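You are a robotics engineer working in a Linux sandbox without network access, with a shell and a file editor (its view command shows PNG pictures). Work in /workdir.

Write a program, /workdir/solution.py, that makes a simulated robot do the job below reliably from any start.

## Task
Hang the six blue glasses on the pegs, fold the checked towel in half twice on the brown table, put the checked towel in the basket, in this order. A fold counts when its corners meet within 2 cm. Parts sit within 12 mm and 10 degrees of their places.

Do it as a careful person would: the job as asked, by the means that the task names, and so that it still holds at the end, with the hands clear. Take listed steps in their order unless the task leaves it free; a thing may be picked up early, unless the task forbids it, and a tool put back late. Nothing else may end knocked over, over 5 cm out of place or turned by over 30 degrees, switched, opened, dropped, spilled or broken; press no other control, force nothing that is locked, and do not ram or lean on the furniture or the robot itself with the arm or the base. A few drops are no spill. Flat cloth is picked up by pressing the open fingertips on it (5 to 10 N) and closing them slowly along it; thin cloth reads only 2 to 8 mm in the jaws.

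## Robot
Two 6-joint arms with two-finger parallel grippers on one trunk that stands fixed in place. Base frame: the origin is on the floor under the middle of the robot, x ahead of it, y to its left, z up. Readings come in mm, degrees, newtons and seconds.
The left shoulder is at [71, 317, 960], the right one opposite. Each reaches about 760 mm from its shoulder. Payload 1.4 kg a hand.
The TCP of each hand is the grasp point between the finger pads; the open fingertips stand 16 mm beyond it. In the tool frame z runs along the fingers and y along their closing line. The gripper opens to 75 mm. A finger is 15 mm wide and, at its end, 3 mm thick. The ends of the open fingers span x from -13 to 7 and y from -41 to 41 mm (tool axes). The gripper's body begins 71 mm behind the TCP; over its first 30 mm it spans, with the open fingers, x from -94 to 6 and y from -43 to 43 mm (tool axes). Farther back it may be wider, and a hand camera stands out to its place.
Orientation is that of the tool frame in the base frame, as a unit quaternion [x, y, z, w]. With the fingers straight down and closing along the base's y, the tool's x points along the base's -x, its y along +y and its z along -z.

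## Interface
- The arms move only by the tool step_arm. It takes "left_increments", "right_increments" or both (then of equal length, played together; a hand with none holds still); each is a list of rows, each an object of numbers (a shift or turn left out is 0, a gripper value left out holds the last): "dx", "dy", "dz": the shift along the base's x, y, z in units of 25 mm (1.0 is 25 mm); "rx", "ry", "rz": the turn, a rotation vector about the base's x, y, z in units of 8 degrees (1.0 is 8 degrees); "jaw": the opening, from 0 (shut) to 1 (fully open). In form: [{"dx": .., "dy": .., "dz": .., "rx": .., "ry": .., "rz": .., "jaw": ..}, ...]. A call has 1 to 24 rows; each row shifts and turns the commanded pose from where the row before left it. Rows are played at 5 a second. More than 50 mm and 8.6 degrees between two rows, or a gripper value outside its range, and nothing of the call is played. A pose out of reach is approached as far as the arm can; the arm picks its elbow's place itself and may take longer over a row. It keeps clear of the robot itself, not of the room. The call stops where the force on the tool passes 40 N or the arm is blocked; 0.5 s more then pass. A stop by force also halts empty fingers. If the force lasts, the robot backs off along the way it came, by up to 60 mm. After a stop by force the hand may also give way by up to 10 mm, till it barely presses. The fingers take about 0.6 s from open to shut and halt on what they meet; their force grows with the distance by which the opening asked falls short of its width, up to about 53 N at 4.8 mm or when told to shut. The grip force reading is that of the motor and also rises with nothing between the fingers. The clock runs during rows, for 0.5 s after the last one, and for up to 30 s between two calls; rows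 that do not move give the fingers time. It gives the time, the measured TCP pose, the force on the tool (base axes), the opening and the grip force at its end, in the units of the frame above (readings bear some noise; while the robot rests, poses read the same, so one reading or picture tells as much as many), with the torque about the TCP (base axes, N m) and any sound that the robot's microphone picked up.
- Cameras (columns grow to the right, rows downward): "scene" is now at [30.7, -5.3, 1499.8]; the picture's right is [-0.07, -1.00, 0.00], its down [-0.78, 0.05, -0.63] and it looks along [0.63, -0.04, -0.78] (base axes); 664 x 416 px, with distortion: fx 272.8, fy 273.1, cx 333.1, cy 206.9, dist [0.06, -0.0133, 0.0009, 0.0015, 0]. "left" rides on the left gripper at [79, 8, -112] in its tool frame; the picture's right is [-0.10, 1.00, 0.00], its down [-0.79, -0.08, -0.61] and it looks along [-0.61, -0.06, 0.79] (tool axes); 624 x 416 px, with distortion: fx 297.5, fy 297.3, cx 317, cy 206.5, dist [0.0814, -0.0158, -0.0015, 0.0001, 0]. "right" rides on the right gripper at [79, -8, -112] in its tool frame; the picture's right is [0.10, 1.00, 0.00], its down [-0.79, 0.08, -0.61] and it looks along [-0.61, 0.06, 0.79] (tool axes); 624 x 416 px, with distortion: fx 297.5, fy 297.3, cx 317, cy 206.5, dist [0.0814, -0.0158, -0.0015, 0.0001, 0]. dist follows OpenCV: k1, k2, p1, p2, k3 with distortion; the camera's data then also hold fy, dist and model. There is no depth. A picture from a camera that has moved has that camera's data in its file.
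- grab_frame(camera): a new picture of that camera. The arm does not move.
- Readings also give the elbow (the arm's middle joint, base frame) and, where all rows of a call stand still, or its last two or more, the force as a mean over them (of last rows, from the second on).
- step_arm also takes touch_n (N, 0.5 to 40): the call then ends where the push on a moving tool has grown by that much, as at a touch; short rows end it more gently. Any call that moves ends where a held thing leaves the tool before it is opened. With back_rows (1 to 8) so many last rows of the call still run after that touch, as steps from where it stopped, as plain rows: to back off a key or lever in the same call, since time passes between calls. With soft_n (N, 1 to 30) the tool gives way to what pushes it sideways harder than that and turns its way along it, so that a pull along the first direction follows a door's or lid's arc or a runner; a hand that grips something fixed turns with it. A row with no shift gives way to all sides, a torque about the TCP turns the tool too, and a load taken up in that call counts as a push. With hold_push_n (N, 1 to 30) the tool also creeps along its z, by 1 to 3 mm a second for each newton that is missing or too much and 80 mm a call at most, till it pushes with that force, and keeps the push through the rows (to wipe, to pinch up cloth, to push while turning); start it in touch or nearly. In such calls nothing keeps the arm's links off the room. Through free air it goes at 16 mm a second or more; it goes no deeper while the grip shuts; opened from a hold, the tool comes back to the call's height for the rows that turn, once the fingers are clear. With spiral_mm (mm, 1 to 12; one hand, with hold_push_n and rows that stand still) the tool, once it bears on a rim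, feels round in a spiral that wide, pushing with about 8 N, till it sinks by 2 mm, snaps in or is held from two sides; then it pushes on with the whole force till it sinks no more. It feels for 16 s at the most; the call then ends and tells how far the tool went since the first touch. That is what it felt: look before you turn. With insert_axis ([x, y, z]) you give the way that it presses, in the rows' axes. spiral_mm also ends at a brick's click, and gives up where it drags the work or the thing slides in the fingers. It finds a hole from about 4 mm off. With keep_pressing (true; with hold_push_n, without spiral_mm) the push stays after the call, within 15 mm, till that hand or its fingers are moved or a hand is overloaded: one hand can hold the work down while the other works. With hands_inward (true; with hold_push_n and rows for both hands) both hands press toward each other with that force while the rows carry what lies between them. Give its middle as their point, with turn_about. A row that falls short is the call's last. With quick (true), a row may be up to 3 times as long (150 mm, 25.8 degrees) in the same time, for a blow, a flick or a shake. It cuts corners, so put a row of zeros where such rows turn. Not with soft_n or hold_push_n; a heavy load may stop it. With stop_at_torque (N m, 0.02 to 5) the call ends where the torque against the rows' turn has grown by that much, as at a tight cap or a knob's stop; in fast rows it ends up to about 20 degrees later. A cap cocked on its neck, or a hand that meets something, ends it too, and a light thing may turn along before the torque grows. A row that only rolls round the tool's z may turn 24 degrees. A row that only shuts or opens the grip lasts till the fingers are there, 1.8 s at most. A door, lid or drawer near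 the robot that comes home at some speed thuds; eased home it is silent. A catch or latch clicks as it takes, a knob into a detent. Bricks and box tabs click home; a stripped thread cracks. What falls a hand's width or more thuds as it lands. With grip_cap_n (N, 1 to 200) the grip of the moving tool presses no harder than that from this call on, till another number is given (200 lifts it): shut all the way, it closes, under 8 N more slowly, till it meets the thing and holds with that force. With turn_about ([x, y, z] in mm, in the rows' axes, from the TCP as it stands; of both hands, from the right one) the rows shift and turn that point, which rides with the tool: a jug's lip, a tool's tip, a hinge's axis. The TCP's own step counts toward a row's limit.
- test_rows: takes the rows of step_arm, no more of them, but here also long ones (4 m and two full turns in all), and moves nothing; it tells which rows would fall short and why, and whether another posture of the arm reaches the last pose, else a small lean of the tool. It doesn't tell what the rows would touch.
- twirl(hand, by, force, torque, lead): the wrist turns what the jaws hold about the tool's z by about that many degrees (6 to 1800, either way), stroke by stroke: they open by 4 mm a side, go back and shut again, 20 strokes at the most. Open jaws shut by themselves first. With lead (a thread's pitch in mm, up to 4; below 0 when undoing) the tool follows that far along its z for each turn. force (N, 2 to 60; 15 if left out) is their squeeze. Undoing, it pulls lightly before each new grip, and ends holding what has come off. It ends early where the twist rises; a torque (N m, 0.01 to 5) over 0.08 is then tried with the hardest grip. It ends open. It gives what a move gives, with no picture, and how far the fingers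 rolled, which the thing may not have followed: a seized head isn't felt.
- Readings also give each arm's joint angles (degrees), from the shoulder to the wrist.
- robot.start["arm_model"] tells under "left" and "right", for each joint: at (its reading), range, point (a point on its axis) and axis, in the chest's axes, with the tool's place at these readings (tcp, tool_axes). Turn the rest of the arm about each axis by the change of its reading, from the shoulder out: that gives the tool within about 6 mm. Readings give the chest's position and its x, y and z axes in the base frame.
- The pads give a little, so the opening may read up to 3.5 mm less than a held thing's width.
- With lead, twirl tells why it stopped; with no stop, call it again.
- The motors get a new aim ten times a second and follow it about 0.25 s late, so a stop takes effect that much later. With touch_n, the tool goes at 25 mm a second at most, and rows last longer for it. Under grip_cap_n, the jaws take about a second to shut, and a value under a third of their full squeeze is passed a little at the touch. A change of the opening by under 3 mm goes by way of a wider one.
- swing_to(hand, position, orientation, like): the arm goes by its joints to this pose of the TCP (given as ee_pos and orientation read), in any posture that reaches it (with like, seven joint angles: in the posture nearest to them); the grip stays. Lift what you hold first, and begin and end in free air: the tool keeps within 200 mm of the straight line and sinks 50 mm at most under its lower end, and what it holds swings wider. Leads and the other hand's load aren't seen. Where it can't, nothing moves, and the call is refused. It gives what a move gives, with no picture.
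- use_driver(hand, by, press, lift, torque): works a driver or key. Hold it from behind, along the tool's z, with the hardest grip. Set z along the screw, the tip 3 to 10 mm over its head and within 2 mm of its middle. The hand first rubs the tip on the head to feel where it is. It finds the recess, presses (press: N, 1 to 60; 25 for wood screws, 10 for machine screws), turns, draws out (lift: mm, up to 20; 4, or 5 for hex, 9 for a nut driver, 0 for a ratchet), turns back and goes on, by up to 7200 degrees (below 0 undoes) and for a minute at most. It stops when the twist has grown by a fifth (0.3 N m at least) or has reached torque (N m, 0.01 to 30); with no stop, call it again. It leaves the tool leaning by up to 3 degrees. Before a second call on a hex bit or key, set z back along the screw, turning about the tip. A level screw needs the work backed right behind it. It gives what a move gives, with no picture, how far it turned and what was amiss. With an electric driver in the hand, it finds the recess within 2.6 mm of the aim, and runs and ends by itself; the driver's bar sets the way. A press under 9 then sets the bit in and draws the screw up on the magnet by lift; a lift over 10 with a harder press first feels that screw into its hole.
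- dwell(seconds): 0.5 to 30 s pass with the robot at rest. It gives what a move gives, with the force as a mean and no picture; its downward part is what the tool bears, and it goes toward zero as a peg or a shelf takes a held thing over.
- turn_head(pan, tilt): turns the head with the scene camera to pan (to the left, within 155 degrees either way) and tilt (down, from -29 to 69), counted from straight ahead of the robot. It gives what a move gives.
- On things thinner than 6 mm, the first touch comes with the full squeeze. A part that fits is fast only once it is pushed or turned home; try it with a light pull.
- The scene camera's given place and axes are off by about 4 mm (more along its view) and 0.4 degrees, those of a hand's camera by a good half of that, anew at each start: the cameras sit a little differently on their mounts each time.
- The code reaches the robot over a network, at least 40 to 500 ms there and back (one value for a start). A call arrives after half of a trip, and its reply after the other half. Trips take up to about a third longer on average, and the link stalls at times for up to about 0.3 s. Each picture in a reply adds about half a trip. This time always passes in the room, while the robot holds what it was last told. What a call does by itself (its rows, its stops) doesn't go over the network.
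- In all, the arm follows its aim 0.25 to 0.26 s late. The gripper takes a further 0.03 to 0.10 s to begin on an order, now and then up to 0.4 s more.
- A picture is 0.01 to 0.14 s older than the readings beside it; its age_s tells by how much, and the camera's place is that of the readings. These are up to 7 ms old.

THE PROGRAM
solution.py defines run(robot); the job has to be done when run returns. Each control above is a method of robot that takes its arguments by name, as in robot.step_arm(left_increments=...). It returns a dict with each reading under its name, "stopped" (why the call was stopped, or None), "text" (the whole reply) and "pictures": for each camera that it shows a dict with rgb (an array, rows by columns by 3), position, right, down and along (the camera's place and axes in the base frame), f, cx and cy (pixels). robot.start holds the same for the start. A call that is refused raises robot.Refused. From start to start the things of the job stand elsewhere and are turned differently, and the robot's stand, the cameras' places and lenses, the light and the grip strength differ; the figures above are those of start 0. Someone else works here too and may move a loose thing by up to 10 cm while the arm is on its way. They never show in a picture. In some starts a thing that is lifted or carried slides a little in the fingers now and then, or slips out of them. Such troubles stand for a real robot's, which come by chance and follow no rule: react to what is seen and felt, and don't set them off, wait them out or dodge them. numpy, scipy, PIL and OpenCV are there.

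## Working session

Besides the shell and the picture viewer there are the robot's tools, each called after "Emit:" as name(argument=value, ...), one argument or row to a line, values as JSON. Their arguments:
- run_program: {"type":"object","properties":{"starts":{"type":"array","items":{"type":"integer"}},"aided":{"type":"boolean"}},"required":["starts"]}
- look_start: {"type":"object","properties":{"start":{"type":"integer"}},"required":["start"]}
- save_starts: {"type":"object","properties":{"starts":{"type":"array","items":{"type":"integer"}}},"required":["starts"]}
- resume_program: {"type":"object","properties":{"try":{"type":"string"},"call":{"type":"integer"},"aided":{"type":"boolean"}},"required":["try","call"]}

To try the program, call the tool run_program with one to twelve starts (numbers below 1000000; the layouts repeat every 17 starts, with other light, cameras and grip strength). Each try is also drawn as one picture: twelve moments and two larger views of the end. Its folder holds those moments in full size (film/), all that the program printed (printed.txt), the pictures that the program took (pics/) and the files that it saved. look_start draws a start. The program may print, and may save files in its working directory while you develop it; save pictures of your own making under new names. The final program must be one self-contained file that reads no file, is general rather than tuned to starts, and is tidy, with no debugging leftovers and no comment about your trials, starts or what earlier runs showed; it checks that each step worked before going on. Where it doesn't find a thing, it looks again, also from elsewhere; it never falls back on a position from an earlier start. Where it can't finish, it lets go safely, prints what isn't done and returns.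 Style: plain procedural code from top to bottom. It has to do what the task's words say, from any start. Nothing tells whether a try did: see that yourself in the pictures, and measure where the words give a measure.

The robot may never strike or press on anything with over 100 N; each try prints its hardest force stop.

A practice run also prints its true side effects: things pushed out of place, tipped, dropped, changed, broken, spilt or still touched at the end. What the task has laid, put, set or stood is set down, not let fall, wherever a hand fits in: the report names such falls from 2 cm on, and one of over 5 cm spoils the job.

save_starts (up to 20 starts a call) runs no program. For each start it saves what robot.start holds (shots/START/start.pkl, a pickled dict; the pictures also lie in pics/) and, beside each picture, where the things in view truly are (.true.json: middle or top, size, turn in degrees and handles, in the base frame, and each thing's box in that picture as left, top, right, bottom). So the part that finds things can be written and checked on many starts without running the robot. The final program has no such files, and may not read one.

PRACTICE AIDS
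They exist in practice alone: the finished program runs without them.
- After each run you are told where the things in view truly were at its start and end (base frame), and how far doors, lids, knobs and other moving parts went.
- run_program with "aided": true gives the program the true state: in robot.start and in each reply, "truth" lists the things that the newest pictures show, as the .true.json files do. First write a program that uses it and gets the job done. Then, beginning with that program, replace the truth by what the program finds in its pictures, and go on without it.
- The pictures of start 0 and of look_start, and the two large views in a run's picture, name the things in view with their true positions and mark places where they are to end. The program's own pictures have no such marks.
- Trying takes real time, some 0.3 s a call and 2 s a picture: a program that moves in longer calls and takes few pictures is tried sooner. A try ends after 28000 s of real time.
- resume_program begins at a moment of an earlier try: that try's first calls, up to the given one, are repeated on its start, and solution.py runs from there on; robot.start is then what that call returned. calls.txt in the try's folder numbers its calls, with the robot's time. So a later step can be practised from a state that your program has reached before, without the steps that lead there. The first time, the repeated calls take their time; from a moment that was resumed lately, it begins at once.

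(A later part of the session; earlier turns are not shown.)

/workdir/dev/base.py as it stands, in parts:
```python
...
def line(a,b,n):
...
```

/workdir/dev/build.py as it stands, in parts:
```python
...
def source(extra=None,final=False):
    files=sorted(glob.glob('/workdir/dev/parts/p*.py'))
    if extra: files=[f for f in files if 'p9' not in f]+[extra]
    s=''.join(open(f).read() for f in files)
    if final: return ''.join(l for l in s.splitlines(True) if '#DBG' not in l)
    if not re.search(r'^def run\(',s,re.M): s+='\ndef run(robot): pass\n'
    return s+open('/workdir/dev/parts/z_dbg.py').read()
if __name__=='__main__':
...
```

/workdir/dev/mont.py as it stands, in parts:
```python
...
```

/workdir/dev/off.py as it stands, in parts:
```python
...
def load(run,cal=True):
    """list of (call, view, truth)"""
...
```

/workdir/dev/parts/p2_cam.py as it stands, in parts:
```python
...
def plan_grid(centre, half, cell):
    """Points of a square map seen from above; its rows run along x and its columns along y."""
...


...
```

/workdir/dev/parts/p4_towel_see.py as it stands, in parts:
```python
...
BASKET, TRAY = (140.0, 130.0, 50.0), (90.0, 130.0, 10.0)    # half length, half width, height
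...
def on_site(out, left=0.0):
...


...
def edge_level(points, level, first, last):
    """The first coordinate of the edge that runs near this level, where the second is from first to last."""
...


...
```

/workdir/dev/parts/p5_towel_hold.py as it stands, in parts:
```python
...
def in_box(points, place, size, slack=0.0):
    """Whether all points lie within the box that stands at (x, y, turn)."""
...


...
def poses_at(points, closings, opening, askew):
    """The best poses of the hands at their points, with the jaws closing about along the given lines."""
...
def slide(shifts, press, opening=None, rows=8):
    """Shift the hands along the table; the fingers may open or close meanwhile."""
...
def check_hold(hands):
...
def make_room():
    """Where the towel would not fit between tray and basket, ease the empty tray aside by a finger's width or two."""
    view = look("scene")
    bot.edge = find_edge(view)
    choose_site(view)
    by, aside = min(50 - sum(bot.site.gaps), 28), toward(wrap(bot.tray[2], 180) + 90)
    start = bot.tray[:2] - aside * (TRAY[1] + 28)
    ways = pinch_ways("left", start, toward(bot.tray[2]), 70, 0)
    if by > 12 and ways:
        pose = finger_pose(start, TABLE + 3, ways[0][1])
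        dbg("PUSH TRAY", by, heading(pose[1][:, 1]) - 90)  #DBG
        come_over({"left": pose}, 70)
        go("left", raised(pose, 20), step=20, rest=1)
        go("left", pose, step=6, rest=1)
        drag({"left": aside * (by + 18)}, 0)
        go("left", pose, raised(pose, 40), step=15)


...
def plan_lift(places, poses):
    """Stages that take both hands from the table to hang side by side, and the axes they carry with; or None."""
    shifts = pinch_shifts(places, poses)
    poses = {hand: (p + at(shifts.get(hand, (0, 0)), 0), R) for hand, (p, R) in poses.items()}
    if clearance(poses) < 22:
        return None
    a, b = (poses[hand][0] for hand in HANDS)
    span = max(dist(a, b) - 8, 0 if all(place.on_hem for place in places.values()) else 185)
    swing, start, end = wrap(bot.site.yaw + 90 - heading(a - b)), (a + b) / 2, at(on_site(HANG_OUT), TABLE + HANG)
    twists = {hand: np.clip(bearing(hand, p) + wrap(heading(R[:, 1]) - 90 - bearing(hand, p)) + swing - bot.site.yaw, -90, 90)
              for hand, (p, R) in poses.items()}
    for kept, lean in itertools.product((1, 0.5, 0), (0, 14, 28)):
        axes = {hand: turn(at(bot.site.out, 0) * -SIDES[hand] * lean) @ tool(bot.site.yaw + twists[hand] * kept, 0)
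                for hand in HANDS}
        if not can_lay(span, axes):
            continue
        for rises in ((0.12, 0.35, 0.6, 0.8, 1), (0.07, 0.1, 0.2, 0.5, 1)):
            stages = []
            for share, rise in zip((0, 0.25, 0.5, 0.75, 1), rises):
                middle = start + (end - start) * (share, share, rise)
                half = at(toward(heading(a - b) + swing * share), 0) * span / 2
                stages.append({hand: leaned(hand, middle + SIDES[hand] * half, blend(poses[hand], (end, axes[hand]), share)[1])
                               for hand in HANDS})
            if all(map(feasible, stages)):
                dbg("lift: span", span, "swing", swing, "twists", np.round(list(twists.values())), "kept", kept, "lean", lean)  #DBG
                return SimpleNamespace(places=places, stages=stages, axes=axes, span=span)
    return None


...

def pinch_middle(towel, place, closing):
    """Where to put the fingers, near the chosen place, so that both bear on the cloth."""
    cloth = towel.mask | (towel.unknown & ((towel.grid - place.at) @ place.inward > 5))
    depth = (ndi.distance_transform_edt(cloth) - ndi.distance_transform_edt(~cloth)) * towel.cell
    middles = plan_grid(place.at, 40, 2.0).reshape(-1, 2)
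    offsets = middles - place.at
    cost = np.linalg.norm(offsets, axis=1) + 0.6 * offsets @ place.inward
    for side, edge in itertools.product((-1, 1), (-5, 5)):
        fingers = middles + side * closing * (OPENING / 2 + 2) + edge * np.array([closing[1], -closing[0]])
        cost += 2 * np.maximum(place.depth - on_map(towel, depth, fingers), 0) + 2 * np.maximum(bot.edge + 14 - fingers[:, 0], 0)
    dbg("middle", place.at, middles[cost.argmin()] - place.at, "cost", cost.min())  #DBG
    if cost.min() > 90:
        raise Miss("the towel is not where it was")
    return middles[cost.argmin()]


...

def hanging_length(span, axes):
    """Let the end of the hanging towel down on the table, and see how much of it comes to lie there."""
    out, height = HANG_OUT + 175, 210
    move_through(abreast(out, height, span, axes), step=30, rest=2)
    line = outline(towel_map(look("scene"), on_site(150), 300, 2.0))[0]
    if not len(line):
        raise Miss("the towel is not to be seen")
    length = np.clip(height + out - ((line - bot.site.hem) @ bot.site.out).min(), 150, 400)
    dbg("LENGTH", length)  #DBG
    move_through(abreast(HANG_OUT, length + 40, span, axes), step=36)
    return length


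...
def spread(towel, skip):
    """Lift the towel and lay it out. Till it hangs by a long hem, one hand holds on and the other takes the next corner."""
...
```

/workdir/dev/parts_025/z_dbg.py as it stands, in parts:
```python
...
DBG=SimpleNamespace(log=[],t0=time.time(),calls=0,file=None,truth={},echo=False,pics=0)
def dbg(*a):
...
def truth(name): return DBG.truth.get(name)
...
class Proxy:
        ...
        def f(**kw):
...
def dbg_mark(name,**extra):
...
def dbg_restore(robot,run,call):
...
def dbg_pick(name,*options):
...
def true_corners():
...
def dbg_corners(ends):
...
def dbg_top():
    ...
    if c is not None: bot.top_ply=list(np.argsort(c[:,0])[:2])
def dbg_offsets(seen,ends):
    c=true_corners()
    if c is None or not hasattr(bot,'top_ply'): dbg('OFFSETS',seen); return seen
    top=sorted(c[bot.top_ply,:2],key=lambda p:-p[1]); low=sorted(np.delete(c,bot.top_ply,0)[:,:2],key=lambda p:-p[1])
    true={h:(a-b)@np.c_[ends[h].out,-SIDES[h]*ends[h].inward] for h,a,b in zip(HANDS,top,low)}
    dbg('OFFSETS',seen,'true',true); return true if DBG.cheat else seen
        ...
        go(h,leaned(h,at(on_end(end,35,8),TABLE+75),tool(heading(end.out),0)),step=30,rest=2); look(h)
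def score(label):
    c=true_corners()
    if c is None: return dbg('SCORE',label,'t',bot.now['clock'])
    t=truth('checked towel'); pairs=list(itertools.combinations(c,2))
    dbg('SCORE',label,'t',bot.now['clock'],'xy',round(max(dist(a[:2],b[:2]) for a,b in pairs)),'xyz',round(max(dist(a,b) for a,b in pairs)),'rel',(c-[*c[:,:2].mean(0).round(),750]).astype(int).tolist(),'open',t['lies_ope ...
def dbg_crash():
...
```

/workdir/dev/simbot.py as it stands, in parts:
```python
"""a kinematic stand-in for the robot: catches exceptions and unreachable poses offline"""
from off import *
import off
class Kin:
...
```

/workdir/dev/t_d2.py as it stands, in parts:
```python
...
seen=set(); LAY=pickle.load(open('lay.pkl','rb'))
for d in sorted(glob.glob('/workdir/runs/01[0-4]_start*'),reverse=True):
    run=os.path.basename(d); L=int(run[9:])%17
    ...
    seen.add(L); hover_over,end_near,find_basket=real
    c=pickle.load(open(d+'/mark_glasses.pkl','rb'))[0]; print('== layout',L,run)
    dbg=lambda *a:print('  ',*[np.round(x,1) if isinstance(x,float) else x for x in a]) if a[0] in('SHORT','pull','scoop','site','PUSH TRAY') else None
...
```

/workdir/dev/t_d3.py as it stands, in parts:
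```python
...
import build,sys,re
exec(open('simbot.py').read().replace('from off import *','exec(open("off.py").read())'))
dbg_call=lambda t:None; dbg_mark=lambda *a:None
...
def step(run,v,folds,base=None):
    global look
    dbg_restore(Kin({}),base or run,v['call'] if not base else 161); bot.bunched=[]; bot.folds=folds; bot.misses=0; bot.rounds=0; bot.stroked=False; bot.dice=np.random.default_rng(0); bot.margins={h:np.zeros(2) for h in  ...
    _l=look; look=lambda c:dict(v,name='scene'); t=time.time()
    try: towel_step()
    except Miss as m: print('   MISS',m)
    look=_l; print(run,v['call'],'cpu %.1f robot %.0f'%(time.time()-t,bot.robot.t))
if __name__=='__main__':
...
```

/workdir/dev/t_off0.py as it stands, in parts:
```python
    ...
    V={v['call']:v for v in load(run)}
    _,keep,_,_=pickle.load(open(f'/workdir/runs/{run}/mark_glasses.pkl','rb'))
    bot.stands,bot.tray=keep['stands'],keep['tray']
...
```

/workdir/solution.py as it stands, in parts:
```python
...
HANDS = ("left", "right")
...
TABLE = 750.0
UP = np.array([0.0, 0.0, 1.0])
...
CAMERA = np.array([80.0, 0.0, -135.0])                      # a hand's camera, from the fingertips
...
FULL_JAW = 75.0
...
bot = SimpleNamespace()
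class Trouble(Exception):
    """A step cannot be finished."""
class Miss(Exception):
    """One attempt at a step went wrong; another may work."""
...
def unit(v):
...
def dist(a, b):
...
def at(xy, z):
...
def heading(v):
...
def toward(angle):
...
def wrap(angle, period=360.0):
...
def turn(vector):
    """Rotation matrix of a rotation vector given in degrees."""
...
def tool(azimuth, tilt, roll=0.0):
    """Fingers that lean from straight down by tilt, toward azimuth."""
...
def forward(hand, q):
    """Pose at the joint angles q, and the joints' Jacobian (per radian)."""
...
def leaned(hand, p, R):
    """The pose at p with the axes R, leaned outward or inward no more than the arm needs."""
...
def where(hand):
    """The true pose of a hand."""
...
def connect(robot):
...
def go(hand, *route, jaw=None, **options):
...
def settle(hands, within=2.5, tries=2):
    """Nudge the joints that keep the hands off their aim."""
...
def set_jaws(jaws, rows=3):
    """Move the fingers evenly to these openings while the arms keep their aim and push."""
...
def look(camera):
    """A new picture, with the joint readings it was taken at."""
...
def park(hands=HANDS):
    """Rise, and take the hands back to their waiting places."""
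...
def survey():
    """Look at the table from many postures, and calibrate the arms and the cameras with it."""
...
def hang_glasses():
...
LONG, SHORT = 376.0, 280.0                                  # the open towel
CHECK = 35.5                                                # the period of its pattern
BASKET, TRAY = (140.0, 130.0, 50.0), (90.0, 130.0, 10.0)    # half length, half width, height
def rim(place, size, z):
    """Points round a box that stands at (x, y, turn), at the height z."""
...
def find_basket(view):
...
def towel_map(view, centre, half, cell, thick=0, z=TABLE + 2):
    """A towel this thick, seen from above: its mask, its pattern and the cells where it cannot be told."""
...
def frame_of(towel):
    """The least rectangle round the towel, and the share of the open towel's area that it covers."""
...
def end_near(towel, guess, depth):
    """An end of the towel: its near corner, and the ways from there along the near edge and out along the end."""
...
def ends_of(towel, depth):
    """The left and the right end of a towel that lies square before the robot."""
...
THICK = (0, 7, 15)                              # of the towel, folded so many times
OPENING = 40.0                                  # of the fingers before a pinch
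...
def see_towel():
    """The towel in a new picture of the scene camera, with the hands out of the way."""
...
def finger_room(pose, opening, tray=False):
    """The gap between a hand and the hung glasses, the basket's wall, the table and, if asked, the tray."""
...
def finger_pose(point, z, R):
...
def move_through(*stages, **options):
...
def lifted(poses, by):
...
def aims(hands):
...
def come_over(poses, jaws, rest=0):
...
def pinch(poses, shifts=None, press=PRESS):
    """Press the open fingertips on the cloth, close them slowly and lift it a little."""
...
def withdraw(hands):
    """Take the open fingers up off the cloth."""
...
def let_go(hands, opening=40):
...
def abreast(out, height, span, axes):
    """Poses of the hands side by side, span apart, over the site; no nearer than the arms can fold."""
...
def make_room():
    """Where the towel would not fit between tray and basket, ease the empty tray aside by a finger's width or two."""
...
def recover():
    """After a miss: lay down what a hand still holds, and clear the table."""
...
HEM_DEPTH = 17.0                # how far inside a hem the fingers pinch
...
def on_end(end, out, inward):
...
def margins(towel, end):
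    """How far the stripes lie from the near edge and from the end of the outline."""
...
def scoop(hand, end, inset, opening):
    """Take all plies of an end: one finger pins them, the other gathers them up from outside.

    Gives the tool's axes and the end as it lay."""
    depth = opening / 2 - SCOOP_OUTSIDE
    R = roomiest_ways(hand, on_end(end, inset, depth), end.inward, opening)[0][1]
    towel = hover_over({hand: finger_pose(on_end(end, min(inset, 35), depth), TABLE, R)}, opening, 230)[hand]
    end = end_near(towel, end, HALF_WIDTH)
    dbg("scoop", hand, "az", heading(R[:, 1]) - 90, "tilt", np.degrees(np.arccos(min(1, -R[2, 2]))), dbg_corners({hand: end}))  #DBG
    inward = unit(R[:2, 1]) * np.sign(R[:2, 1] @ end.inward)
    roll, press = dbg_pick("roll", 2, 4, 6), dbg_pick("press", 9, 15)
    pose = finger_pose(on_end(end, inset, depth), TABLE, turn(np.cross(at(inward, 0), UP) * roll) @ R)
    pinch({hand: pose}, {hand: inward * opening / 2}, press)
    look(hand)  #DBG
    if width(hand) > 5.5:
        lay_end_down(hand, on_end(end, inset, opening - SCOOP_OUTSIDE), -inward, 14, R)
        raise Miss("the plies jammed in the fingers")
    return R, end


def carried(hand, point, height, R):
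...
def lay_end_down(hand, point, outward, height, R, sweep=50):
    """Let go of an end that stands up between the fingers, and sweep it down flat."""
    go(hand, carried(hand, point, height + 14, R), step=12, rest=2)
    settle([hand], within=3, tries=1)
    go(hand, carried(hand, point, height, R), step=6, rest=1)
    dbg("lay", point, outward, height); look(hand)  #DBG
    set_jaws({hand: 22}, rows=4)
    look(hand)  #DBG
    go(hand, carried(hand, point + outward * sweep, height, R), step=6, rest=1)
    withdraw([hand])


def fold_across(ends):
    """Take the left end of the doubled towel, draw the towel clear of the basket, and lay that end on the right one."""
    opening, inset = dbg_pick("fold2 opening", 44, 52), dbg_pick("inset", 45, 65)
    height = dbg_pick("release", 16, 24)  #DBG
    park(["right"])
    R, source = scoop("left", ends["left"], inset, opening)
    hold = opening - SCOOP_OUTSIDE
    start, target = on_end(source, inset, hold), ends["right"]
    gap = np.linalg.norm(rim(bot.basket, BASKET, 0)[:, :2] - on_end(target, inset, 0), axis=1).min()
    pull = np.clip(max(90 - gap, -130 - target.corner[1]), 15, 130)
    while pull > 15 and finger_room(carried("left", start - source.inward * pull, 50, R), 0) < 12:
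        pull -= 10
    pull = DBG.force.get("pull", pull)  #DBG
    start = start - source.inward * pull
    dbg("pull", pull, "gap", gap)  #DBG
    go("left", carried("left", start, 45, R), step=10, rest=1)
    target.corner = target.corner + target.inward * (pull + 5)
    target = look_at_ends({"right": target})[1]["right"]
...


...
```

```bash
cd /workdir/dev; cat > parts/p6_fold.py <<'E'


# ---------------------------------------------------------------- folding the towel

EAR = 6.5                       # a corner that lacks more than this is tucked in
TOP_PLY, LEAD = 126.0, 18.0     # how far from the near hem the first fold is taken, and what the lower ply then leads by
HALF_WIDTH = 136.0              # of an evenly folded towel
SCOOP_OUTSIDE = 9.0             # how far outside an edge the gathering finger comes down


def framed_ends(length, breadth, slack, least_area):
    """The ends of the towel, which has to lie square before the robot with about this size."""
    towel = see_towel()
    frame = frame_of(towel)
    dbg("frame", frame.long, frame.short, "area", frame.area, "filled", frame.filled, heading(frame.across))  #DBG
    if abs(frame.long - length) > slack or frame.short > breadth + slack or frame.area < least_area or frame.across[0] < 0.85:
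        raise Miss("the towel does not lie as it should")
    return ends_of(towel)


def viewing_pose(hand, end):
    """The pose from which a hand's camera sees a corner from close by."""
    p = at(on_end(end, 38, 8), TABLE + 170)
    for _ in range(3):
        pose = leaned(hand, p, tool(heading(end.out), 0))
        camera, along = pose[0] + pose[1] @ CAMERA, pose[1][:, 2]
        p = p + at(on_end(end, -42, 8), TABLE) - camera - along * (TABLE - camera[2]) / along[2]
    return pose


def look_at_ends(ends):
    """The ends of the towel as the hands' own cameras see them."""
    move_through({hand: viewing_pose(hand, end) for hand, end in ends.items()},
                 step=44, rest=2, jaws={hand: FULL_JAW for hand in ends})
    ends = {hand: end_near(towel_map(look(hand), end.corner, 220, 1.0, THICK[bot.folds]), end) for hand, end in ends.items()}
    dbg("ENDS", {hand: round(end.ear, 1) for hand, end in ends.items()}, dbg_corners(ends))  #DBG
    return ends


def flatten_corners(ends):
    """Rub out near corners of the open towel that are tucked under. Gives its ends."""
    for tries in range(3):
        ends = look_at_ends(ends)
        length, tucked = dist(*(end.corner for end in ends.values())), [hand for hand in HANDS if ends[hand].ear > EAR]
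        dbg("FLAT", tries, length, tucked)  #DBG
        if not -12 < length - LONG < 20 or any(end.ear > 30 for end in ends.values()):
            break
        if not tucked:
            return ends
        if tries < 2:
            ears = {hand: ends[hand].ear for hand in tucked}
            ways = {hand: unit(ends[hand].out + ends[hand].inward) for hand in tucked}
            depths = {hand: max(1.5 * ear, ear + 7) for hand, ear in ears.items()}
            rub({hand: ends[hand].corner + ways[hand] * depths[hand] for hand in tucked},
                {hand: ways[hand] * (2 * ear + 8) for hand, ear in ears.items()},
                {hand: -ways[hand] * (2 * ear + 2 + depths[hand]) for hand, ear in ears.items()})
    raise Miss("the towel does not lie flat")


def fold_lengthwise(ends):
    """Lift the open towel near the middles of its ends, and lay it down doubled with the near half on top."""
    dbg_top()  #DBG
    bot.margins = {hand: end.margins for hand, end in ends.items()}
    points = {hand: on_end(end, TOP_PLY, HEM_DEPTH) for hand, end in ends.items()}
    poses = poses_at(points, {hand: end.out for hand, end in ends.items()}, OPENING, 30)
    come_over(poses, OPENING)
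    pinch(poses)
    span, drop = max(dist(*points.values()), LONG - 2 * HEM_DEPTH) - 4, SHORT - TOP_PLY - OPENING / 2
    axes = {hand: turn([0, 0, bot.site.yaw - heading(end.out)]) @ poses[hand][1] for hand, end in ends.items()}

    def carry(*places, **options):
        move_through(*[abreast(out, height, span, axes) for out, height in places], **options)
        check_hold(HANDS)

    move_through(lifted(aims(HANDS), 50), abreast(SHORT / 2, drop + 40, span, axes), step=20, rest=1)
    carry((170, drop + 10), (130, 0.5 * drop), (10, 0.5 * drop), (-10, drop + 25), (-30, drop + 10), step=20, rest=2)
    carry((70, 0.58 * drop), (150, 32), (170, 12), step=14, rest=2)
    let_go(HANDS, 30)
    bot.folds, bot.set_back = 1, LEAD


def top_corner(hand, end, expected):
    """Where on an end of the doubled towel the top ply's corner lies, as its stripes tell."""
    return expected + wrap(end.margins - bot.margins[hand] - expected, CHECK)


def ply_corners(hand, end):
    """The corner of the top ply, and that of the lower one, which stands out under it."""
    breadth = edge_level(end.line, HALF_WIDTH + LEAD / 2, 40, 110)
    top = top_corner(hand, end, np.array([max(2 * (breadth - HALF_WIDTH), 13), 4]))
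    dbg("ply", hand, "breadth", breadth, "top", top)  #DBG
    if not 7 < top[0] < 48:
        raise Miss("the plies lie too far from where they should")
    low = np.array([0, edge_level(end.line[:, ::-1], 0, max(top[0] - 9, 3), max(top[0] - 4, 7))])
    dbg("low", low, "ear", np.linalg.norm(end.line - low, axis=1).min())  #DBG
    if np.linalg.norm(end.line - low, axis=1).min() > EAR:
        raise Miss("a corner of the lower ply is tucked in")
    return on_end(end, *top), on_end(end, *low)


def true_up(rough):
    """Slide the top ply of the doubled towel till its corners lie on the lower ones. Gives the ends."""
    ends = look_at_ends(rough)
    tops, lows = ({hand: dbg_plies(hand, end)[ply] for hand, end in ends.items()} for ply in (0, 1))
    dbg("lengths", dist(*tops.values()), dist(*lows.values()))  #DBG
    if dist(*lows.values()) < LONG - 10:
        raise Miss("the lower ply has a pleat")
    for tries in range(3):
        rub({hand: tops[hand] + 20 * end.out + 22 * end.inward for hand, end in ends.items()},
            {hand: lows[hand] - tops[hand] for hand in HANDS})
        bot.set_back, ends = 0, look_at_ends(rough)
        for hand, end in ends.items():
            tops[hand] = on_end(end, *top_corner(hand, end, (lows[hand] - end.corner) @ np.c_[end.out, end.inward]))
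        dbg_offsets(tops, lows, ends)  #DBG
        if max(dist(tops[hand], lows[hand]) for hand in HANDS) < 6 + 2 * tries:
            return ends
    raise Miss("the corners of the first fold do not meet")


def scoop(hand, end, inset, opening, roll):
    """Take all plies of an end: one finger pins them, the other gathers them up from outside.

    Gives the tool's axes, and how much of the end stands up between the fingers."""
    point = on_end(end, inset, opening / 2 - SCOOP_OUTSIDE)
    R = poses_at({hand: point}, {hand: end.inward}, opening, 30)[hand][1]
    dbg("scoop", hand, "az", heading(R[:, 1]) - 90, "tilt", np.degrees(np.arccos(min(1, -R[2, 2]))), dbg_corners({hand: end}))  #DBG
    inward = unit(R[:2, 1]) * np.sign(R[:2, 1] @ end.inward)
    pose = finger_pose(point, TABLE, turn(np.cross(at(inward, 0), UP) * roll) @ R)
    come_over({hand: pose}, opening)
    pinch({hand: pose}, {hand: inward * (opening / 2 + 6)}, 9.0)
    dbg_sub("scooped", end); look(hand)  #DBG
    return R, opening - SCOOP_OUTSIDE


def lay_end_down(hand, point, outward, height, R):
    """Let go of an end that stands up between the fingers, and sweep it down flat."""
    opening, sweep = dbg_pick("lay", (22, 40), (60, 0), (60, 40))  #DBG
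    go(hand, carried(hand, point, height + 14, R), step=12, rest=2)
    settle([hand], within=3, tries=1)
    go(hand, carried(hand, point, height, R), step=6, rest=1)
    check_hold([hand])
    frame = SimpleNamespace(corner=point, inward=-outward, out=np.array([outward[1], -outward[0]]) * np.sign(outward[1])); dbg_sub("down", frame); look(hand)  #DBG
    set_jaws({hand: 14}, rows=3)
    slide({hand: outward * opening / 2}, 0, opening, rows=5)
    dbg_sub("opened", frame); look(hand)  #DBG
    while sweep > 0 and finger_room(carried(hand, point + outward * (opening / 2 + sweep), height, R), opening) < 2:
        sweep -= 8
    if sweep > 0:
        slide({hand: outward * sweep}, 0)
    dbg_sub("swept", frame)  #DBG
    withdraw([hand])
    dbg_sub("left", frame)  #DBG


def fold_across(ends):
    """Take the left end of the doubled towel, draw the towel clear of the basket, and lay that end on the right one."""
    inset, height = dbg_pick("inset", 35, 62), dbg_pick("release", 12, 20)  #DBG
    park(["right"])
    source, target = ends["left"], ends["right"]
    R, flap = scoop("left", source, inset, OPENING, dbg_pick("strip roll", 2, 4))
    start = on_end(source, inset, flap)
    gap = np.linalg.norm(rim(bot.basket, BASKET, 0)[:, :2] - on_end(target, inset, 0), axis=1).min()
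    pull = np.clip(max(95 - gap, -130 - target.corner[1]), 15, 130)
    while pull > 15 and finger_room(carried("left", start - source.inward * pull, 50, R), 0) < 12:
        pull -= 10
    start = start - source.inward * pull
    dbg("pull", pull, "gap", gap)  #DBG
    go("left", carried("left", start, 45, R), step=10, rest=1)
    check_hold(["left"])
    target.corner = target.corner + target.inward * (pull + 5)
    target = look_at_ends({"right": target})["right"]
    park(["right"])
    R = turn([0, 0, heading(target.out) - heading(source.out)]) @ R
    goal = on_end(target, inset, flap + 10)
    dbg_sub("pulled", target)  #DBG
    go("left", *[carried("left", start + (goal - start) * share, height, R)
                 for share, height in ((0.22, 75), (0.5, 125), (0.8, 85))], step=15)
    lay_end_down("left", goal, -target.inward, height, R)
    dbg_sub("FOLD2", target)  #DBG
    bot.folds = 2
E
cat > parts/p7_basket.py <<'E'


# ---------------------------------------------------------------- putting the towel in the basket

FLOOR = 4.0                     # of the basket, above the table


def check_pad():
    """Look at the twice folded towel, also from close by. Gives its ends."""
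    ends = framed_ends(LONG / 2 + 8, HALF_WIDTH + 12, 45, 0.2)
    end = ends["right"] = look_at_ends({"right": ends["right"]})["right"]
    dbg("PAD margins", wrap(end.margins - bot.margins["left"], CHECK), "ear", end.ear)  #DBG
    dbg_side_look(end)  #DBG
    if dbg_spread() > 32: raise Miss("true spread")  #DBG
    return ends


def put_in_basket(ends):
    """Take the folded towel by one end, draw it over the basket's rim and lay it down inside."""
    how = dbg_pick("basket", "open", "spine")  #DBG
    inset = 45 if how == "open" else HALF_WIDTH / 2
    end = ends["right"] if how == "open" else look_at_ends({"right": ends["left"]})["right"]
    R, flap = scoop("right", end, inset, 52.0, dbg_pick("pad roll", 5, 7))
    start, tail = on_end(end, inset, flap), LONG / 2 - flap
    if how == "open":
        go("right", carried("right", start - end.inward * 25, 60, R), step=14, rest=1)
    else:
        go("right", carried("right", start + end.inward * 20, 85, R), carried("right", start + end.inward * 60, tail + 45, R), step=18, rest=1)
    dbg_sub("lifted", end)  #DBG
    check_hold(["right"])
    bot.basket = find_basket(look("scene"))
    way, out = toward(bot.basket[2] - 90), toward(bot.basket[2])
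    R = turn([0, 0, heading(out) - heading(end.out)]) @ R
    wall = bot.basket[:2] - way * 126 + out * (inset - HALF_WIDTH / 2)
    route = ((-35, 85), (40, 85), (110, 55)) if how == "open" else ((-20, tail + 30), (50, 110), (110, 60))
    go("right", *[carried("right", wall + way * along, height, R) for along, height in route], step=16)
    dbg_sub("over", end); look("right")  #DBG
    lay_end_down("right", wall + way * (tail + 22), way, FLOOR + 18, R)


def check_basket():
    frame = frame_of(see_towel())
    dbg("BASKET frame", frame.long, frame.short, "area", frame.area, "filled", frame.filled, in_box(frame.corners, bot.basket, BASKET, 5))  #DBG
    dbg_basket_look(frame)  #DBG
    if not in_box(frame.corners, bot.basket, BASKET, 5):
        raise Miss("the towel is not in the basket")
E
cat > parts/p9_run.py <<'E'


# ---------------------------------------------------------------- the job

ATTEMPTS = 14                   # at spreading, folding and stowing the towel


def fold_and_stow():
    """Spread the towel, fold it twice and lay it in the basket; where a check fails, begin with spreading again."""
    bot.folds, bot.set_back, bot.dice = 0, 0, np.random.default_rng(0)
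    bot.dice = np.random.default_rng(int(abs(bot.arm["left"].errors.sum()) * 1e6))  #DBG
    make_room()
    failed_lifts = 0
    for _ in range(ATTEMPTS):
        if dbg_late(): raise Trouble("late")  #DBG
        try:
            failed_lifts += 1
            spread(see_towel(), skip=(failed_lifts - 1) // 2)
            failed_lifts = 0
            fold_lengthwise(flatten_corners(framed_ends(LONG + 5, SHORT + 15, 30, 0.8)))
            if dbg_late(1): raise Trouble("late")  #DBG
            fold_across(true_up(framed_ends(LONG + 5, HALF_WIDTH + 15, 40, 0.4)))
            put_in_basket(check_pad())
            check_basket()
            dbg("DONE", bot.now["clock"]); continue  #DBG
            return
        except Miss as miss:
            dbg("MISS", miss)  #DBG
            recover()
        except Exception: dbg_crash(); recover()  #DBG
    raise Trouble("the towel does not lie neatly folded in the basket")


def run(robot):
    connect(robot)
    left_to_do = ["hanging the glasses", "folding the towel and putting it in the basket"]
    try:
        survey()
        hang_glasses()
        left_to_do.pop(0)
        park()
        dbg_mark("glasses")  #DBG
        fold_and_stow()
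        park()
    except (Trouble, Miss, robot.Refused) as trouble:
        dbg("TROUBLE", repr(trouble))  #DBG
        print(f"Not done: {'; '.join(left_to_do)} ({trouble}).")
E
python3 - <<'E'
p='parts/z_dbg.py'; s=open(p).read()
a=s.index('def dbg_offsets'); b=s.index('def score(')
s=s[:a]+'''def true_plies():
    c=true_corners()
    if c is None or not hasattr(bot,'top_ply'): return None
    return [dict(zip(HANDS,sorted(x[:,:2],key=lambda p:-p[1]))) for x in (c[bot.top_ply],np.delete(c,bot.top_ply,0))]
def dbg_plies(hand,end):
    key=(DBG.calls,hand)
    if key not in DBG.memo:
        t=true_plies(); A=np.c_[end.out,end.inward]
        if t: dbg('true ply',hand,'top',(t[0][hand]-end.corner)@A,'low',(t[1][hand]-end.corner)@A,'lengths',dist(*t[0].values()),dist(*t[1].values()))
        try: DBG.memo[key]=ply_corners(hand,end)
        except Miss as m:
            if not(DBG.cheat and t and dist(t[0][hand],t[1][hand])<35 and min(dist(*x.values()) for x in t)>366): raise
            dbg('CHEAT',m); DBG.memo[key]=t[0][hand],t[1][hand]
    return DBG.memo[key]
def dbg_offsets(tops,lows,ends):
    t=true_plies(); A={h:np.c_[e.out,e.inward] for h,e in ends.items()}
    dbg('OFFSETS',{h:(tops[h]-lows[h])@A[h] for h in HANDS},*(['true',{h:(t[0][h]-t[1][h])@A[h] for h in HANDS},'low moved',{h:(t[1][h]-lows[h])@A[h] for h in HANDS}] if t else []))
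DBG.cheat=True; DBG.limit=2700; DBG.memo={}
def dbg_late(more=0): return time.time()-DBG.t0>DBG.limit+250*more
def dbg_follow(paths,goals,gaps):
    for h,path in paths.items():
        short=max(dist(forward(h,q)[0],p[0]) for q,p in zip(goals[h][1:],path))
        if short>5: dbg('SHORT',h,path[-1][0],short)
    if min(gaps)<10: dbg('NEAR',min(gaps),gaps[0],gaps[-1])
def dbg_spread():
    c=true_corners()
    return 0 if c is None else max(dist(a[:2],b[:2]) for a,b in itertools.combinations(c,2))
def dbg_sub(label,end):
    c=true_corners()
    if c is None: return
    order=getattr(bot,'top_ply',[0,1]); order=list(order)+[i for i in range(4) if i not in order]
    dbg('SUB',label,np.c_[(c[order,:2]-end.corner)@np.c_[end.out,end.inward],c[order,2]-750].round().astype(int).tolist(),'spread',round(dbg_spread()),'top',truth('checked towel')['top_z'])
def dbg_holds(label,span):
    c=true_corners()
    if c is not None: dbg(label,'span',span,{h:(int(np.linalg.norm(c-where(h)[0],axis=1).argmin()),round(np.linalg.norm(c-where(h)[0],axis=1).min())) for h in HANDS})
def dbg_side_look(end):
    h='right'
    if dist(end.corner,bot.basket[:2])>170:
        go(h,leaned(h,at(on_end(end,35,8),TABLE+75),tool(heading(end.out),0)),step=30,rest=2); look(h)
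def dbg_basket_look(frame):
    for side in (1,-1):
        end=SimpleNamespace(corner=frame.middle+side*frame.along*frame.long/2-frame.across*frame.short/2,out=frame.across,inward=-side*frame.along)
        c=true_corners()
        if c is not None and dist(c[:,:2].mean(0),end.corner)<70:
            move_through({'right':viewing_pose('right',end)},step=44,rest=2,jaws={'right':FULL_JAW}); look('right')
'''+s[b:]
open(p,'w').write(s)
E
python3 build.py && python3 -m pyflakes ../solution.py 2>&1 | head
```

```text
python3.13: No module named pyflakes
```

```bash
cd /workdir/dev; cat > t_d4.py <<'E'
# dry run with a synthetic towel
import sys
LS=[int(x) for x in sys.argv[2:]]; WHAT=sys.argv[1]
import build
exec(open('simbot.py').read().replace('from off import *','exec(open("off.py").read())'))
dbg_call=lambda t:None
Kin.swing_to=lambda s,**kw:(print('SWING'),bot.now)[1]
RECT={}
def rect(out,left0,left1,depth,top=(0,0)): RECT.update(o=on_site(out,left0),w=left1-left0,d=depth,top=np.array(top))
def fake_map(view,centre,half,cell,thick=0,z=0):
    grid=plan_grid(centre,half,cell); ab=(grid-RECT['o'])@np.c_[bot.site.out,bot.site.left]
    mask=(ab[...,0]>0)&(ab[...,0]<RECT['d'])&(ab[...,1]>0)&(ab[...,1]<RECT['w'])
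    return SimpleNamespace(grid=grid,cell=cell,mask=mask,unknown=np.zeros_like(mask),dye=np.cos(2*np.pi*(ab-RECT['top'])/CHECK).sum(2))
real=dict(globals())
def walk():
    global towel_map,lay_out,hanging_length,pinch_middle
    t=see_towel(); lens=iter(LENS)
    def lo(length,span,axes):
        global towel_map
        real['lay_out'](length,span,axes); towel_map=fake_map
        far=(bot.arm['left'].aim[0][:2]-bot.site.hem)@bot.site.out
        w=min(span/2+17,160); rect(0,-w,w,far+25)
    lay_out=lo; hanging_length=lambda s,a:next(lens); pinch_middle=lambda t,p,c:p.at
    spread(t,0)
def folds():
    global towel_map,look_at_ends
    towel_map=fake_map; see=real['see_towel']; rect(0,-188,188,275)
    e=flatten_corners(framed_ends(LONG+5,SHORT+15,30,0.8))
    rub({h:x.corner+unit(x.out+x.inward)*18 for h,x in e.items()},{h:unit(x.out+x.inward)*30 for h,x in e.items()},{h:-unit(x.out+x.inward)*42 for h,x in e.items()})
    fold_lengthwise(e); rect(35,-188,188,145,(18,0))
    global rub_
    def r2(*a): real['rub'](*a); rect(35,-188,188,136)
    globals()['rub']=r2
    e=true_up(framed_ends(LONG+5,HALF_WIDTH+15,40,0.4))
    def la(ends):
        if len(ends)==1 and bot.folds==1: l=(ends['right'].corner-bot.site.hem)@bot.site.left; rect(35,l,l+340,136); RECT['l']=l
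        return real['look_at_ends'](ends)
    look_at_ends=la
    fold_across(e); l=RECT['l']
    for how in ('open','spine'):
        DBG.force['basket']=how; rect(35,l,l+195,145); put_in_basket(check_pad()); park()
seen=set(); LAY=pickle.load(open('lay.pkl','rb'))
for d in sorted(glob.glob('/workdir/runs/01[0-4]_start*'),reverse=True):
    run=os.path.basename(d); L=int(run[9:])%17
    if L in seen or not os.path.exists(d+'/mark_glasses.pkl') or (LS and L not in LS): continue
    seen.add(L); globals().update({k:real[k] for k in('towel_map','lay_out','hanging_length','pinch_middle','rub','look_at_ends','look')})
    c=pickle.load(open(d+'/mark_glasses.pkl','rb'))[0]; print('== layout',L,run)
    dbg=lambda *a:print('  ',*[np.round(x,1) if isinstance(x,float) else x for x in a]) if a[0] in('SHORT','NEAR','pull','scoop','PUSH TRAY','lift: span','NEXT','chosen','TRY') else None
    V=[v for v in load(run) if v['call']>=c]; sc=[v for v in V if v['name']=='scene'][0]
    dbg_restore(Kin({}),run,c); DBG.truth={}; look=lambda c:dict(sc,name='scene'); t=time.time()
    bot.folds=bot.set_back=0; bot.dice=np.random.default_rng(L); bot.tray=LAY[L]['tray']; LENS=[250,350,250,300,250]
    try: park(); make_room(); globals()[WHAT]()
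    except Miss as m:
        import traceback; print('MISS',m,[f.name for f in traceback.extract_tb(m.__traceback__)])
    print('cpu %.1f robot %.0f'%(time.time()-t,bot.robot.t))
E
nproc; (python3 t_d4.py walk 0 1 2 3 > /tmp/w1.txt 2>&1 &  python3 t_d4.py folds 0 1 2 3 > /tmp/f1.txt 2>&1; wait); cut -c1-200 /tmp/w1.txt /tmp/f1.txt
```

```text
2
== layout 2 014_start121
   lift: span 185 swing -0.9 twists [ 27. -11.] kept 1 lean 0
   chosen {'left': (array([421.9, 121.9]), np.True_, False), 'right': (array([425.5, -70.1]), np.False_, False)}
   TRY left askew 0.0 tilt 0.0
   TRY right askew 0.0 tilt 0.0
   lift: span 220.1 swing 87.2 twists [90. 87.] kept 0.5 lean 0
   NEXT {'left': np.float64(3.058927866053635), 'right': np.float64(1.0159779082066605)} ['right']
   TRY right askew 0.0 tilt 22.0
   lift: span 292.8 swing 88.2 twists [90. 88.] kept 1 lean 14
   NEXT {'left': np.float64(2.544456962138592), 'right': 3.0008521728545743} ['right']
   TRY right askew 0.0 tilt 22.0
   lift: span 225.4 swing 87.3 twists [90. 87.] kept 1 lean 28
   NEXT {'left': np.float64(2.5173099842093274), 'right': 2.9726525231462655} ['right']
   TRY right askew 0.0 tilt 22.0
   lift: span 271.0 swing -83.5 twists [  4. -90.] kept 1 lean 0
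   NEXT {'left': np.float64(2.542020817783166), 'right': 2.999583106456227} ['left']
   TRY left askew -30.0 tilt 22.0
cpu 14.4 robot 186
== layout 1 014_start120
   lift: span 185 swing -1.4 twists [23. -6.] kept 1 lean 0
   chosen {'left': (array([426.5, 222.1]), np.True_, False), 'right': (array([431.5,  34.3]), np.False_, False)}
   TRY left askew 0.0 tilt 0.0
   TRY right askew 0.0 tilt 10.0
   lift: span 202.4 swing 82.9 twists [90. 90.] kept 1 lean 14
   NEXT {'left': np.float64(2.961875014518003), 'right': np.float64(1.1076146664310706)} ['right']
   TRY right askew 60.0 tilt 38.0
   lift: span 303.4 swing -86.6 twists [  1. -87.] kept 1 lean 0
   NEXT {'left': np.float64(2.454038004985695), 'right': 3.1009620945323615} ['left']
   TRY left askew 0.0 tilt 22.0
   lift: span 207.7 swing 81.8 twists [90. 90.] kept 1 lean 14
   NEXT {'left': 2.9170210123855234, 'right': 2.5687886249181267} ['right']
   SHORT left [551.8 235.8 772. ] 5.8
   TRY right askew 60.0 tilt 30.0
   lift: span 275.6 swing -86.0 twists [  2. -86.] kept 1 lean 0
   NEXT {'left': 2.4514177363421235, 'right': 3.099844405262153} ['left']
   TRY left askew 0.0 tilt 22.0
cpu 12.3 robot 191
== layout 0 014_start119
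   lift: span 185 swing -2.3 twists [ 25. -10.] kept 1 lean 0
   chosen {'left': (array([525. , 216.7]), np.True_, False), 'right': (array([532.2,  30.5]), np.False_, False)}
   TRY left askew 0.0 tilt 5.0
   TRY right askew 0.0 tilt 30.0
   lift: span 214.6 swing 84.0 twists [90. 90.] kept 1 lean 0
   NEXT {'left': np.float64(2.9481297111240723), 'right': np.float64(1.0675792861760667)} ['right']
   TRY right askew 30.0 tilt 38.0
   lift: span 283.5 swing -86.9 twists [-48. -87.] kept 1 lean 0
   NEXT {'left': np.float64(2.435685215731503), 'right': 3.0570414085447717} ['left']
   TRY left askew 0.0 tilt 22.0
   lift: span 218.8 swing 82.6 twists [26. 90.] kept 1 lean 0
   NEXT {'left': 2.906614161153133, 'right': 2.5318795713237887} ['right']
   TRY right askew 30.0 tilt 30.0
   lift: span 271.8 swing -86.6 twists [-46. -87.] kept 1 lean 0
   NEXT {'left': 2.4344339457287063, 'right': 3.0559735055832817} ['left']
   TRY left askew 0.0 tilt 22.0
cpu 10.0 robot 193
== layout 3 010_start54
   lift: span 185 swing 1.5 twists [ 24. -14.] kept 1 lean 0
   chosen {'left': (array([513.9, 227.6]), np.True_, False), 'right': (array([521.7,  42.3]), np.False_, False)}
   TRY left askew 0.0 tilt 0.0
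   TRY right askew 0.0 tilt 30.0
   lift: span 215.3 swing 84.0 twists [90. 90.] kept 1 lean 0
   NEXT {'left': np.float64(2.943509584966497), 'right': np.float64(1.062875624536187)} ['right']
   TRY right askew 30.0 tilt 38.0
   lift: span 275.9 swing -83.6 twists [  1. -90.] kept 1 lean 0
   NEXT {'left': np.float64(2.431464463474456), 'right': 3.0517539652009926} ['left']
   TRY left askew -30.0 tilt 38.0
   lift: span 220.9 swing 82.5 twists [ 8. 90.] kept 1 lean 0
   NEXT {'left': 2.9069754608795275, 'right': 2.5288980336054374} ['right']
   TRY right askew 30.0 tilt 30.0
   lift: span 271.1 swing -83.5 twists [  1. -90.] kept 1 lean 0
   NEXT {'left': 2.4293683154049206, 'right': 3.04965309305679} ['left']
   TRY left askew -30.0 tilt 38.0
cpu 9.5 robot 187
== layout 2 014_start121
   scoop left az 0.0 tilt 0.0 
   pull 83.0 gap 59.7
   scoop right az 0.0 tilt 0.0 
   scoop right az 0.0 tilt 10.0 
cpu 6.0 robot 179
== layout 1 014_start120
   scoop left az 0.0 tilt 0.0 
   pull 75.2 gap 19.8
   scoop right az 0.0 tilt 0.0 
   scoop right az 0.0 tilt 38.0 
cpu 7.0 robot 209
== layout 0 014_start119
   scoop left az 0.0 tilt 0.0 
   pull 17.0 gap 78.0
   SHORT left [445. -94. 860.] 6.2
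   scoop right az 0.0 tilt 0.0 
   scoop right az 0.0 tilt 22.0 
cpu 7.4 robot 215
== layout 3 010_start54
   scoop left az 4.0 tilt 0.0 
   pull 31.1 gap 63.9
   scoop right az 4.0 tilt 0.0 
   SHORT right [ 554.1 -395.2  772. ] 5.5
   SHORT right [ 554.1 -395.2  862. ] 7.2
   scoop right az 4.0 tilt 30.0 
cpu 6.1 robot 180
```

```bash
cd /workdir/dev; (OMP_NUM_THREADS=1 python3 t_d4.py walk 4 5 6 7 8 9 10 11 12 13 14 15 16 > /tmp/w1.txt 2>&1 &  OMP_NUM_THREADS=1 python3 t_d4.py folds 4 5 6 7 8 9 10 11 12 13 14 15 16 > /tmp/f1.txt 2>&1; wait); grep -v "lift:\|chosen" /tmp/w1.txt | sed 's/np.float64//g; s/\([0-9]\.[0-9]\)[0-9]*/\1/g' | tr '\n' ' ' | sed 's/== /\n/g; s/  */ /g' | cut -c1-520;  cat /tmp/f1.txt | tr '\n' ' ' | sed 's/== /\n/g; s/  */ /g'
```

```text
layout 16 014_start135 PUSH TRAY 19.7 -89.2 TRY left askew 0.0 tilt 0.0 TRY right askew 0.0 tilt 5.0 NEXT {'left': (3.0), 'right': (1.0)} ['right'] TRY right askew 15.0 tilt 22.0 NEXT {'left': (2.5), 'right': 3.0} ['left'] TRY left askew -30.0 tilt 22.0 NEAR 8.3 20.5 26.2 NEXT {'left': 3.0, 'right': 2.4} None cpu 8.7 robot 130 
layout 14 014_start133 TRY left askew 0.0 tilt 0.0 TRY right askew 0.0 tilt 0.0 NEXT {'left': (3.0), 'right': (1.0)} ['right'] TRY right askew 15.0 tilt 22.0 NEXT {'left': (2.5), 'right': 3.0} ['left'] TRY left askew -30.0 tilt 22.0 NEXT {'left': 3.0, 'right': 2.4} ['right'] SHORT left [553. 123.6 772. ] 130.6 NEAR -48.5 190.6 -48.5 MISS the arms would touch each other ['<module>', 'walk', 'spread', 'take_hold', 'come_over', 'travel', 'follow'] cpu 8.3 robot 122 
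layout 13 014_start132 TRY left askew -15.0 tilt 10.0 TRY right askew 0.0 tilt 10.0 NEXT {'left': (3.0), 'right': (0.9)} ['right'] TRY right askew 15.0 tilt 22.0 NEXT {'left': (2.5), 'right': 2.9} ['left'] TRY left askew -30.0 tilt 38.0 NEXT {'left': 3.0, 'right': 2.4} ['right'] TRY right askew 15.0 tilt 22.0 NEXT {'left': 2.5, 'right': 2.9} ['left'] TRY left askew -30.0 tilt 38.0 cpu 12.1 robot 189 
layout 12 014_start131 TRY left askew 0.0 tilt 0.0 TRY right askew 0.0 tilt 0.0 NEXT {'left': (3.0), 'right': (1.0)} ['right'] TRY right askew 15.0 tilt 22.0 NEXT {'left': (2.5), 'right': 3.0} ['right'] TRY right askew -15.0 tilt 0.0 NEXT {'left': (2.5), 'right': 2.9} ['right'] TRY right askew 30.0 tilt 22.0 NEXT {'left': (2.5), 'right': 3.0} ['left'] TRY left askew -45.0 tilt 22.0 cpu 11.3 robot 188 
layout 11 014_start130 PUSH TRAY 21.3 85.7 TRY left askew 0.0 tilt 0.0 TRY right askew 0.0 tilt 15.0 NEXT {'left': (2.9), 'right': (1.1)} ['right'] TRY right askew 45.0 tilt 30.0 NEXT {'left': (2.4), 'right': 3.1} ['left'] TRY left askew -15.0 tilt 22.0 NEXT {'left': 2.8, 'right': 2.6} ['right'] TRY right askew 60.0 tilt 38.0 NEAR 0.9 29.2 19.5 MISS the arms would touch each other ['<module>', 'walk', 'spread', 'take_hold', 'pinch', 'bear_down', 'move_through', 'travel', 'follow'] cpu 7.0 robot 136 
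layout 7 014_start126 TRY left askew 0.0 tilt 5.0 TRY right askew 0.0 tilt 15.0 NEXT {'left': (3.0), 'right': (0.9)} ['right'] TRY right askew 15.0 tilt 22.0 NEXT {'left': (2.5), 'right': 2.9} ['left'] TRY left askew -30.0 tilt 38.0 NEXT {'left': 2.9, 'right': 2.4} ['right'] TRY right askew 15.0 tilt 22.0 NEXT {'left': 2.5, 'right': 2.9} ['left'] TRY left askew -45.0 tilt 38.0 cpu 10.6 robot 189 
layout 6 014_start125 TRY left askew 0.0 tilt 10.0 TRY right askew 0.0 tilt 15.0 NEXT {'left': (3.0), 'right': (1.0)} ['right'] TRY right askew 30.0 tilt 22.0 NEXT {'left': (2.5), 'right': 2.9} ['left'] TRY left askew -30.0 tilt 38.0 NEXT {'left': 2.9, 'right': 2.4} ['right'] TRY right askew 30.0 tilt 22.0 NEXT {'left': 2.5, 'right': 2.9} ['left'] TRY left askew -30.0 tilt 38.0 cpu 10.7 robot 186 
layout 4 014_start123 TRY left askew 0.0 tilt 0.0 TRY right askew 0.0 tilt 0.0 NEXT {'left': (3.0), 'right': (0.9)} ['right'] TRY right askew 0.0 tilt 22.0 NEXT {'left': (2.5), 'right': 2.9} ['left'] TRY left askew -30.0 tilt 22.0 NEXT {'left': 3.0, 'right': 2.4} ['right'] TRY right askew 0.0 tilt 22.0 NEXT {'left': 2.5, 'right': 2.9} ['right'] TRY right askew 0.0 tilt 22.0 cpu 12.5 robot 189 
layout 9 013_start111 PUSH TRAY 28 -93.2 TRY left askew 0.0 tilt 0.0 TRY right askew 0.0 tilt 0.0 NEXT {'left': (2.9), 'right': (1.0)} ['right'] TRY right askew 45.0 tilt 22.0 NEXT {'left': (2.4), 'right': 3.0} ['left'] TRY left askew -15.0 tilt 22.0 NEXT {'left': 2.9, 'right': 2.5} ['right'] TRY right askew 60.0 tilt 38.0 NEAR 4.8 43.4 23.1 NEXT {'left': 2.4, 'right': 3.0} ['left'] TRY left askew 0.0 tilt 22.0 cpu 10.5 robot 202 
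layout 8 013_start110 TRY left askew 0.0 tilt 0.0 TRY right askew 0.0 tilt 15.0 NEXT {'left': (2.9), 'right': (1.1)} ['right'] TRY right askew 60.0 tilt 38.0 NEXT {'left': (2.4), 'right': 3.1} ['left'] TRY left askew 0.0 tilt 22.0 NEXT {'left': 2.8, 'right': 2.5} ['right'] TRY right askew 60.0 tilt 30.0 NEXT {'left': 2.4, 'right': 3.1} ['left'] TRY left askew 0.0 tilt 0.0 cpu 9.5 robot 189 
layout 10 011_start78 PUSH TRAY 28 -85.9 TRY left askew 0.0 tilt 5.0 TRY right askew 0.0 tilt 15.0 NEXT {'left': (2.9), 'right': (1.0)} ['right'] TRY right askew 30.0 tilt 22.0 NEXT {'left': (2.4), 'right': 3.0} ['left'] TRY left askew -15.0 tilt 22.0 NEXT {'left': 2.9, 'right': 2.4} ['right'] TRY right askew 30.0 tilt 38.0 NEXT {'left': 2.4, 'right': 3.0} ['left'] TRY left askew -15.0 tilt 22.0 cpu 10.5 robot 203 
layout 15 010_start66 PUSH TRAY 28 -85.6 TRY left askew 0.0 tilt 5.0 TRY right askew 0.0 tilt 22.0 NEXT {'left': (2.9), 'right': (1.0)} ['right'] TRY right askew 45.0 tilt 38.0 NEXT {'left': (2.4), 'right': 3.0} ['left'] TRY left askew -15.0 tilt 22.0 NEXT {'left': 2.9, 'right': 2.5} ['right'] TRY right askew 30.0 tilt 30.0 NEXT {'left': 2.4, 'right': 3.0} ['left'] TRY left askew 15.0 tilt 0.0 cpu 9.4 robot 205 
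layout 5 010_start56 TRY left askew 0.0 tilt 0.0 TRY right askew 0.0 tilt 30.0 NEXT {'left': (2.9), 'right': (1.0)} ['right'] TRY right askew 30.0 tilt 38.0 NEXT {'left': (2.4), 'right': 3.0} ['left'] TRY left askew -30.0 tilt 38.0 NEXT {'left': 2.9, 'right': 2.5} ['right'] TRY right askew 30.0 tilt 30.0 NEXT {'left': 2.4, 'right': 3.0} ['left'] TRY left askew -30.0 tilt 38.0 cpu 10.2 robot 188 

layout 16 014_start135 PUSH TRAY 19.7 -89.2 scoop left az 0.0 tilt 0.0 pull 68.0 gap 28.7 scoop right az 0.0 tilt 0.0 scoop right az 0.0 tilt 10.0 cpu 5.4 robot 193 
layout 14 014_start133 scoop left az 0.0 tilt 0.0 pull 72.0 gap 49.5 scoop right az 0.0 tilt 0.0 scoop right az 0.0 tilt 10.0 cpu 5.5 robot 178 
layout 13 014_start132 scoop left az 0.0 tilt 0.0 pull 104.0 gap 60.6 SHORT left [ 448. -150. 770.] 9.2 SHORT left [ 448. -150. 860.] 10.6 scoop right az 0.0 tilt 0.0 SHORT right [ 513. -529.9 772. ] 6.2 SHORT right [ 513. -529.9 862. ] 7.9 scoop right az 0.0 tilt 15.0 cpu 6.6 robot 215 
layout 12 014_start131 scoop left az 0.0 tilt 0.0 pull 68.0 gap 35.9 SHORT left [ 400. -150. 762.] 6.5 SHORT left [ 400. -150. 852.] 7.8 scoop right az 0.0 tilt 0.0 scoop right az 0.0 tilt 10.0 cpu 5.7 robot 177 
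layout 11 014_start130 PUSH TRAY 21.3 85.7 MISS the corners of the first fold do not meet ['<module>', 'folds', 'true_up'] cpu 3.7 robot 111 
layout 7 014_start126 MISS the corners of the first fold do not meet ['<module>', 'folds', 'true_up'] cpu 3.5 robot 95 
layout 6 014_start125 scoop left az 0.0 tilt 0.0 pull 72.0 gap 51.9 scoop right az 0.0 tilt 0.0 scoop right az 0.0 tilt 15.0 cpu 6.2 robot 212 
layout 4 014_start123 MISS there is no room for the hands ['<module>', 'folds', 'true_up', 'r2', 'rub', 'poses_at'] cpu 3.8 robot 72 
layout 9 013_start111 PUSH TRAY 28 -93.2 scoop left az 0.0 tilt 0.0 pull 87.1 gap 7.9 scoop right az 0.0 tilt 0.0 scoop right az 0.0 tilt 22.0 SHORT right [372.7 141.9 832.8] 7.2 SHORT right [406.4 131.7 766. ] 7.1 SHORT right [406.4 131.7 750. ] 5.9 SHORT right [406.4 131.7 750. ] 5.6 cpu 5.4 robot 200 
layout 8 013_start110 MISS there is no room for the hands ['<module>', 'folds', 'true_up', 'r2', 'rub', 'poses_at'] cpu 3.3 robot 56 
layout 10 011_start78 PUSH TRAY 28 -85.9 scoop left az 34.0 tilt 0.0 pull 59.2 gap 35.8 SHORT left [ 464.3 -107.1 860. ] 5.7 scoop right az 4.0 tilt 0.0 scoop right az 4.0 tilt 22.0 cpu 6.0 robot 196 
layout 15 010_start66 PUSH TRAY 28 -85.6 scoop left az -30.0 tilt 0.0 pull 92.2 gap 2.8 SHORT left [438.8 -49.8 770. ] 10.5 SHORT left [438.8 -49.8 860. ] 12.2 scoop right az 0.0 tilt 0.0 scoop right az 0.0 tilt 38.0 cpu 6.0 robot 204 
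layout 5 010_start56 scoop left az 0.0 tilt 0.0 pull 49.5 gap 45.5 SHORT left [445. -92.5 770. ] 10.1 SHORT left [445. -92.5 860. ] 11.6 scoop right az 0.0 tilt 0.0 scoop right az 0.0 tilt 30.0 cpu 5.4 robot 178 
```

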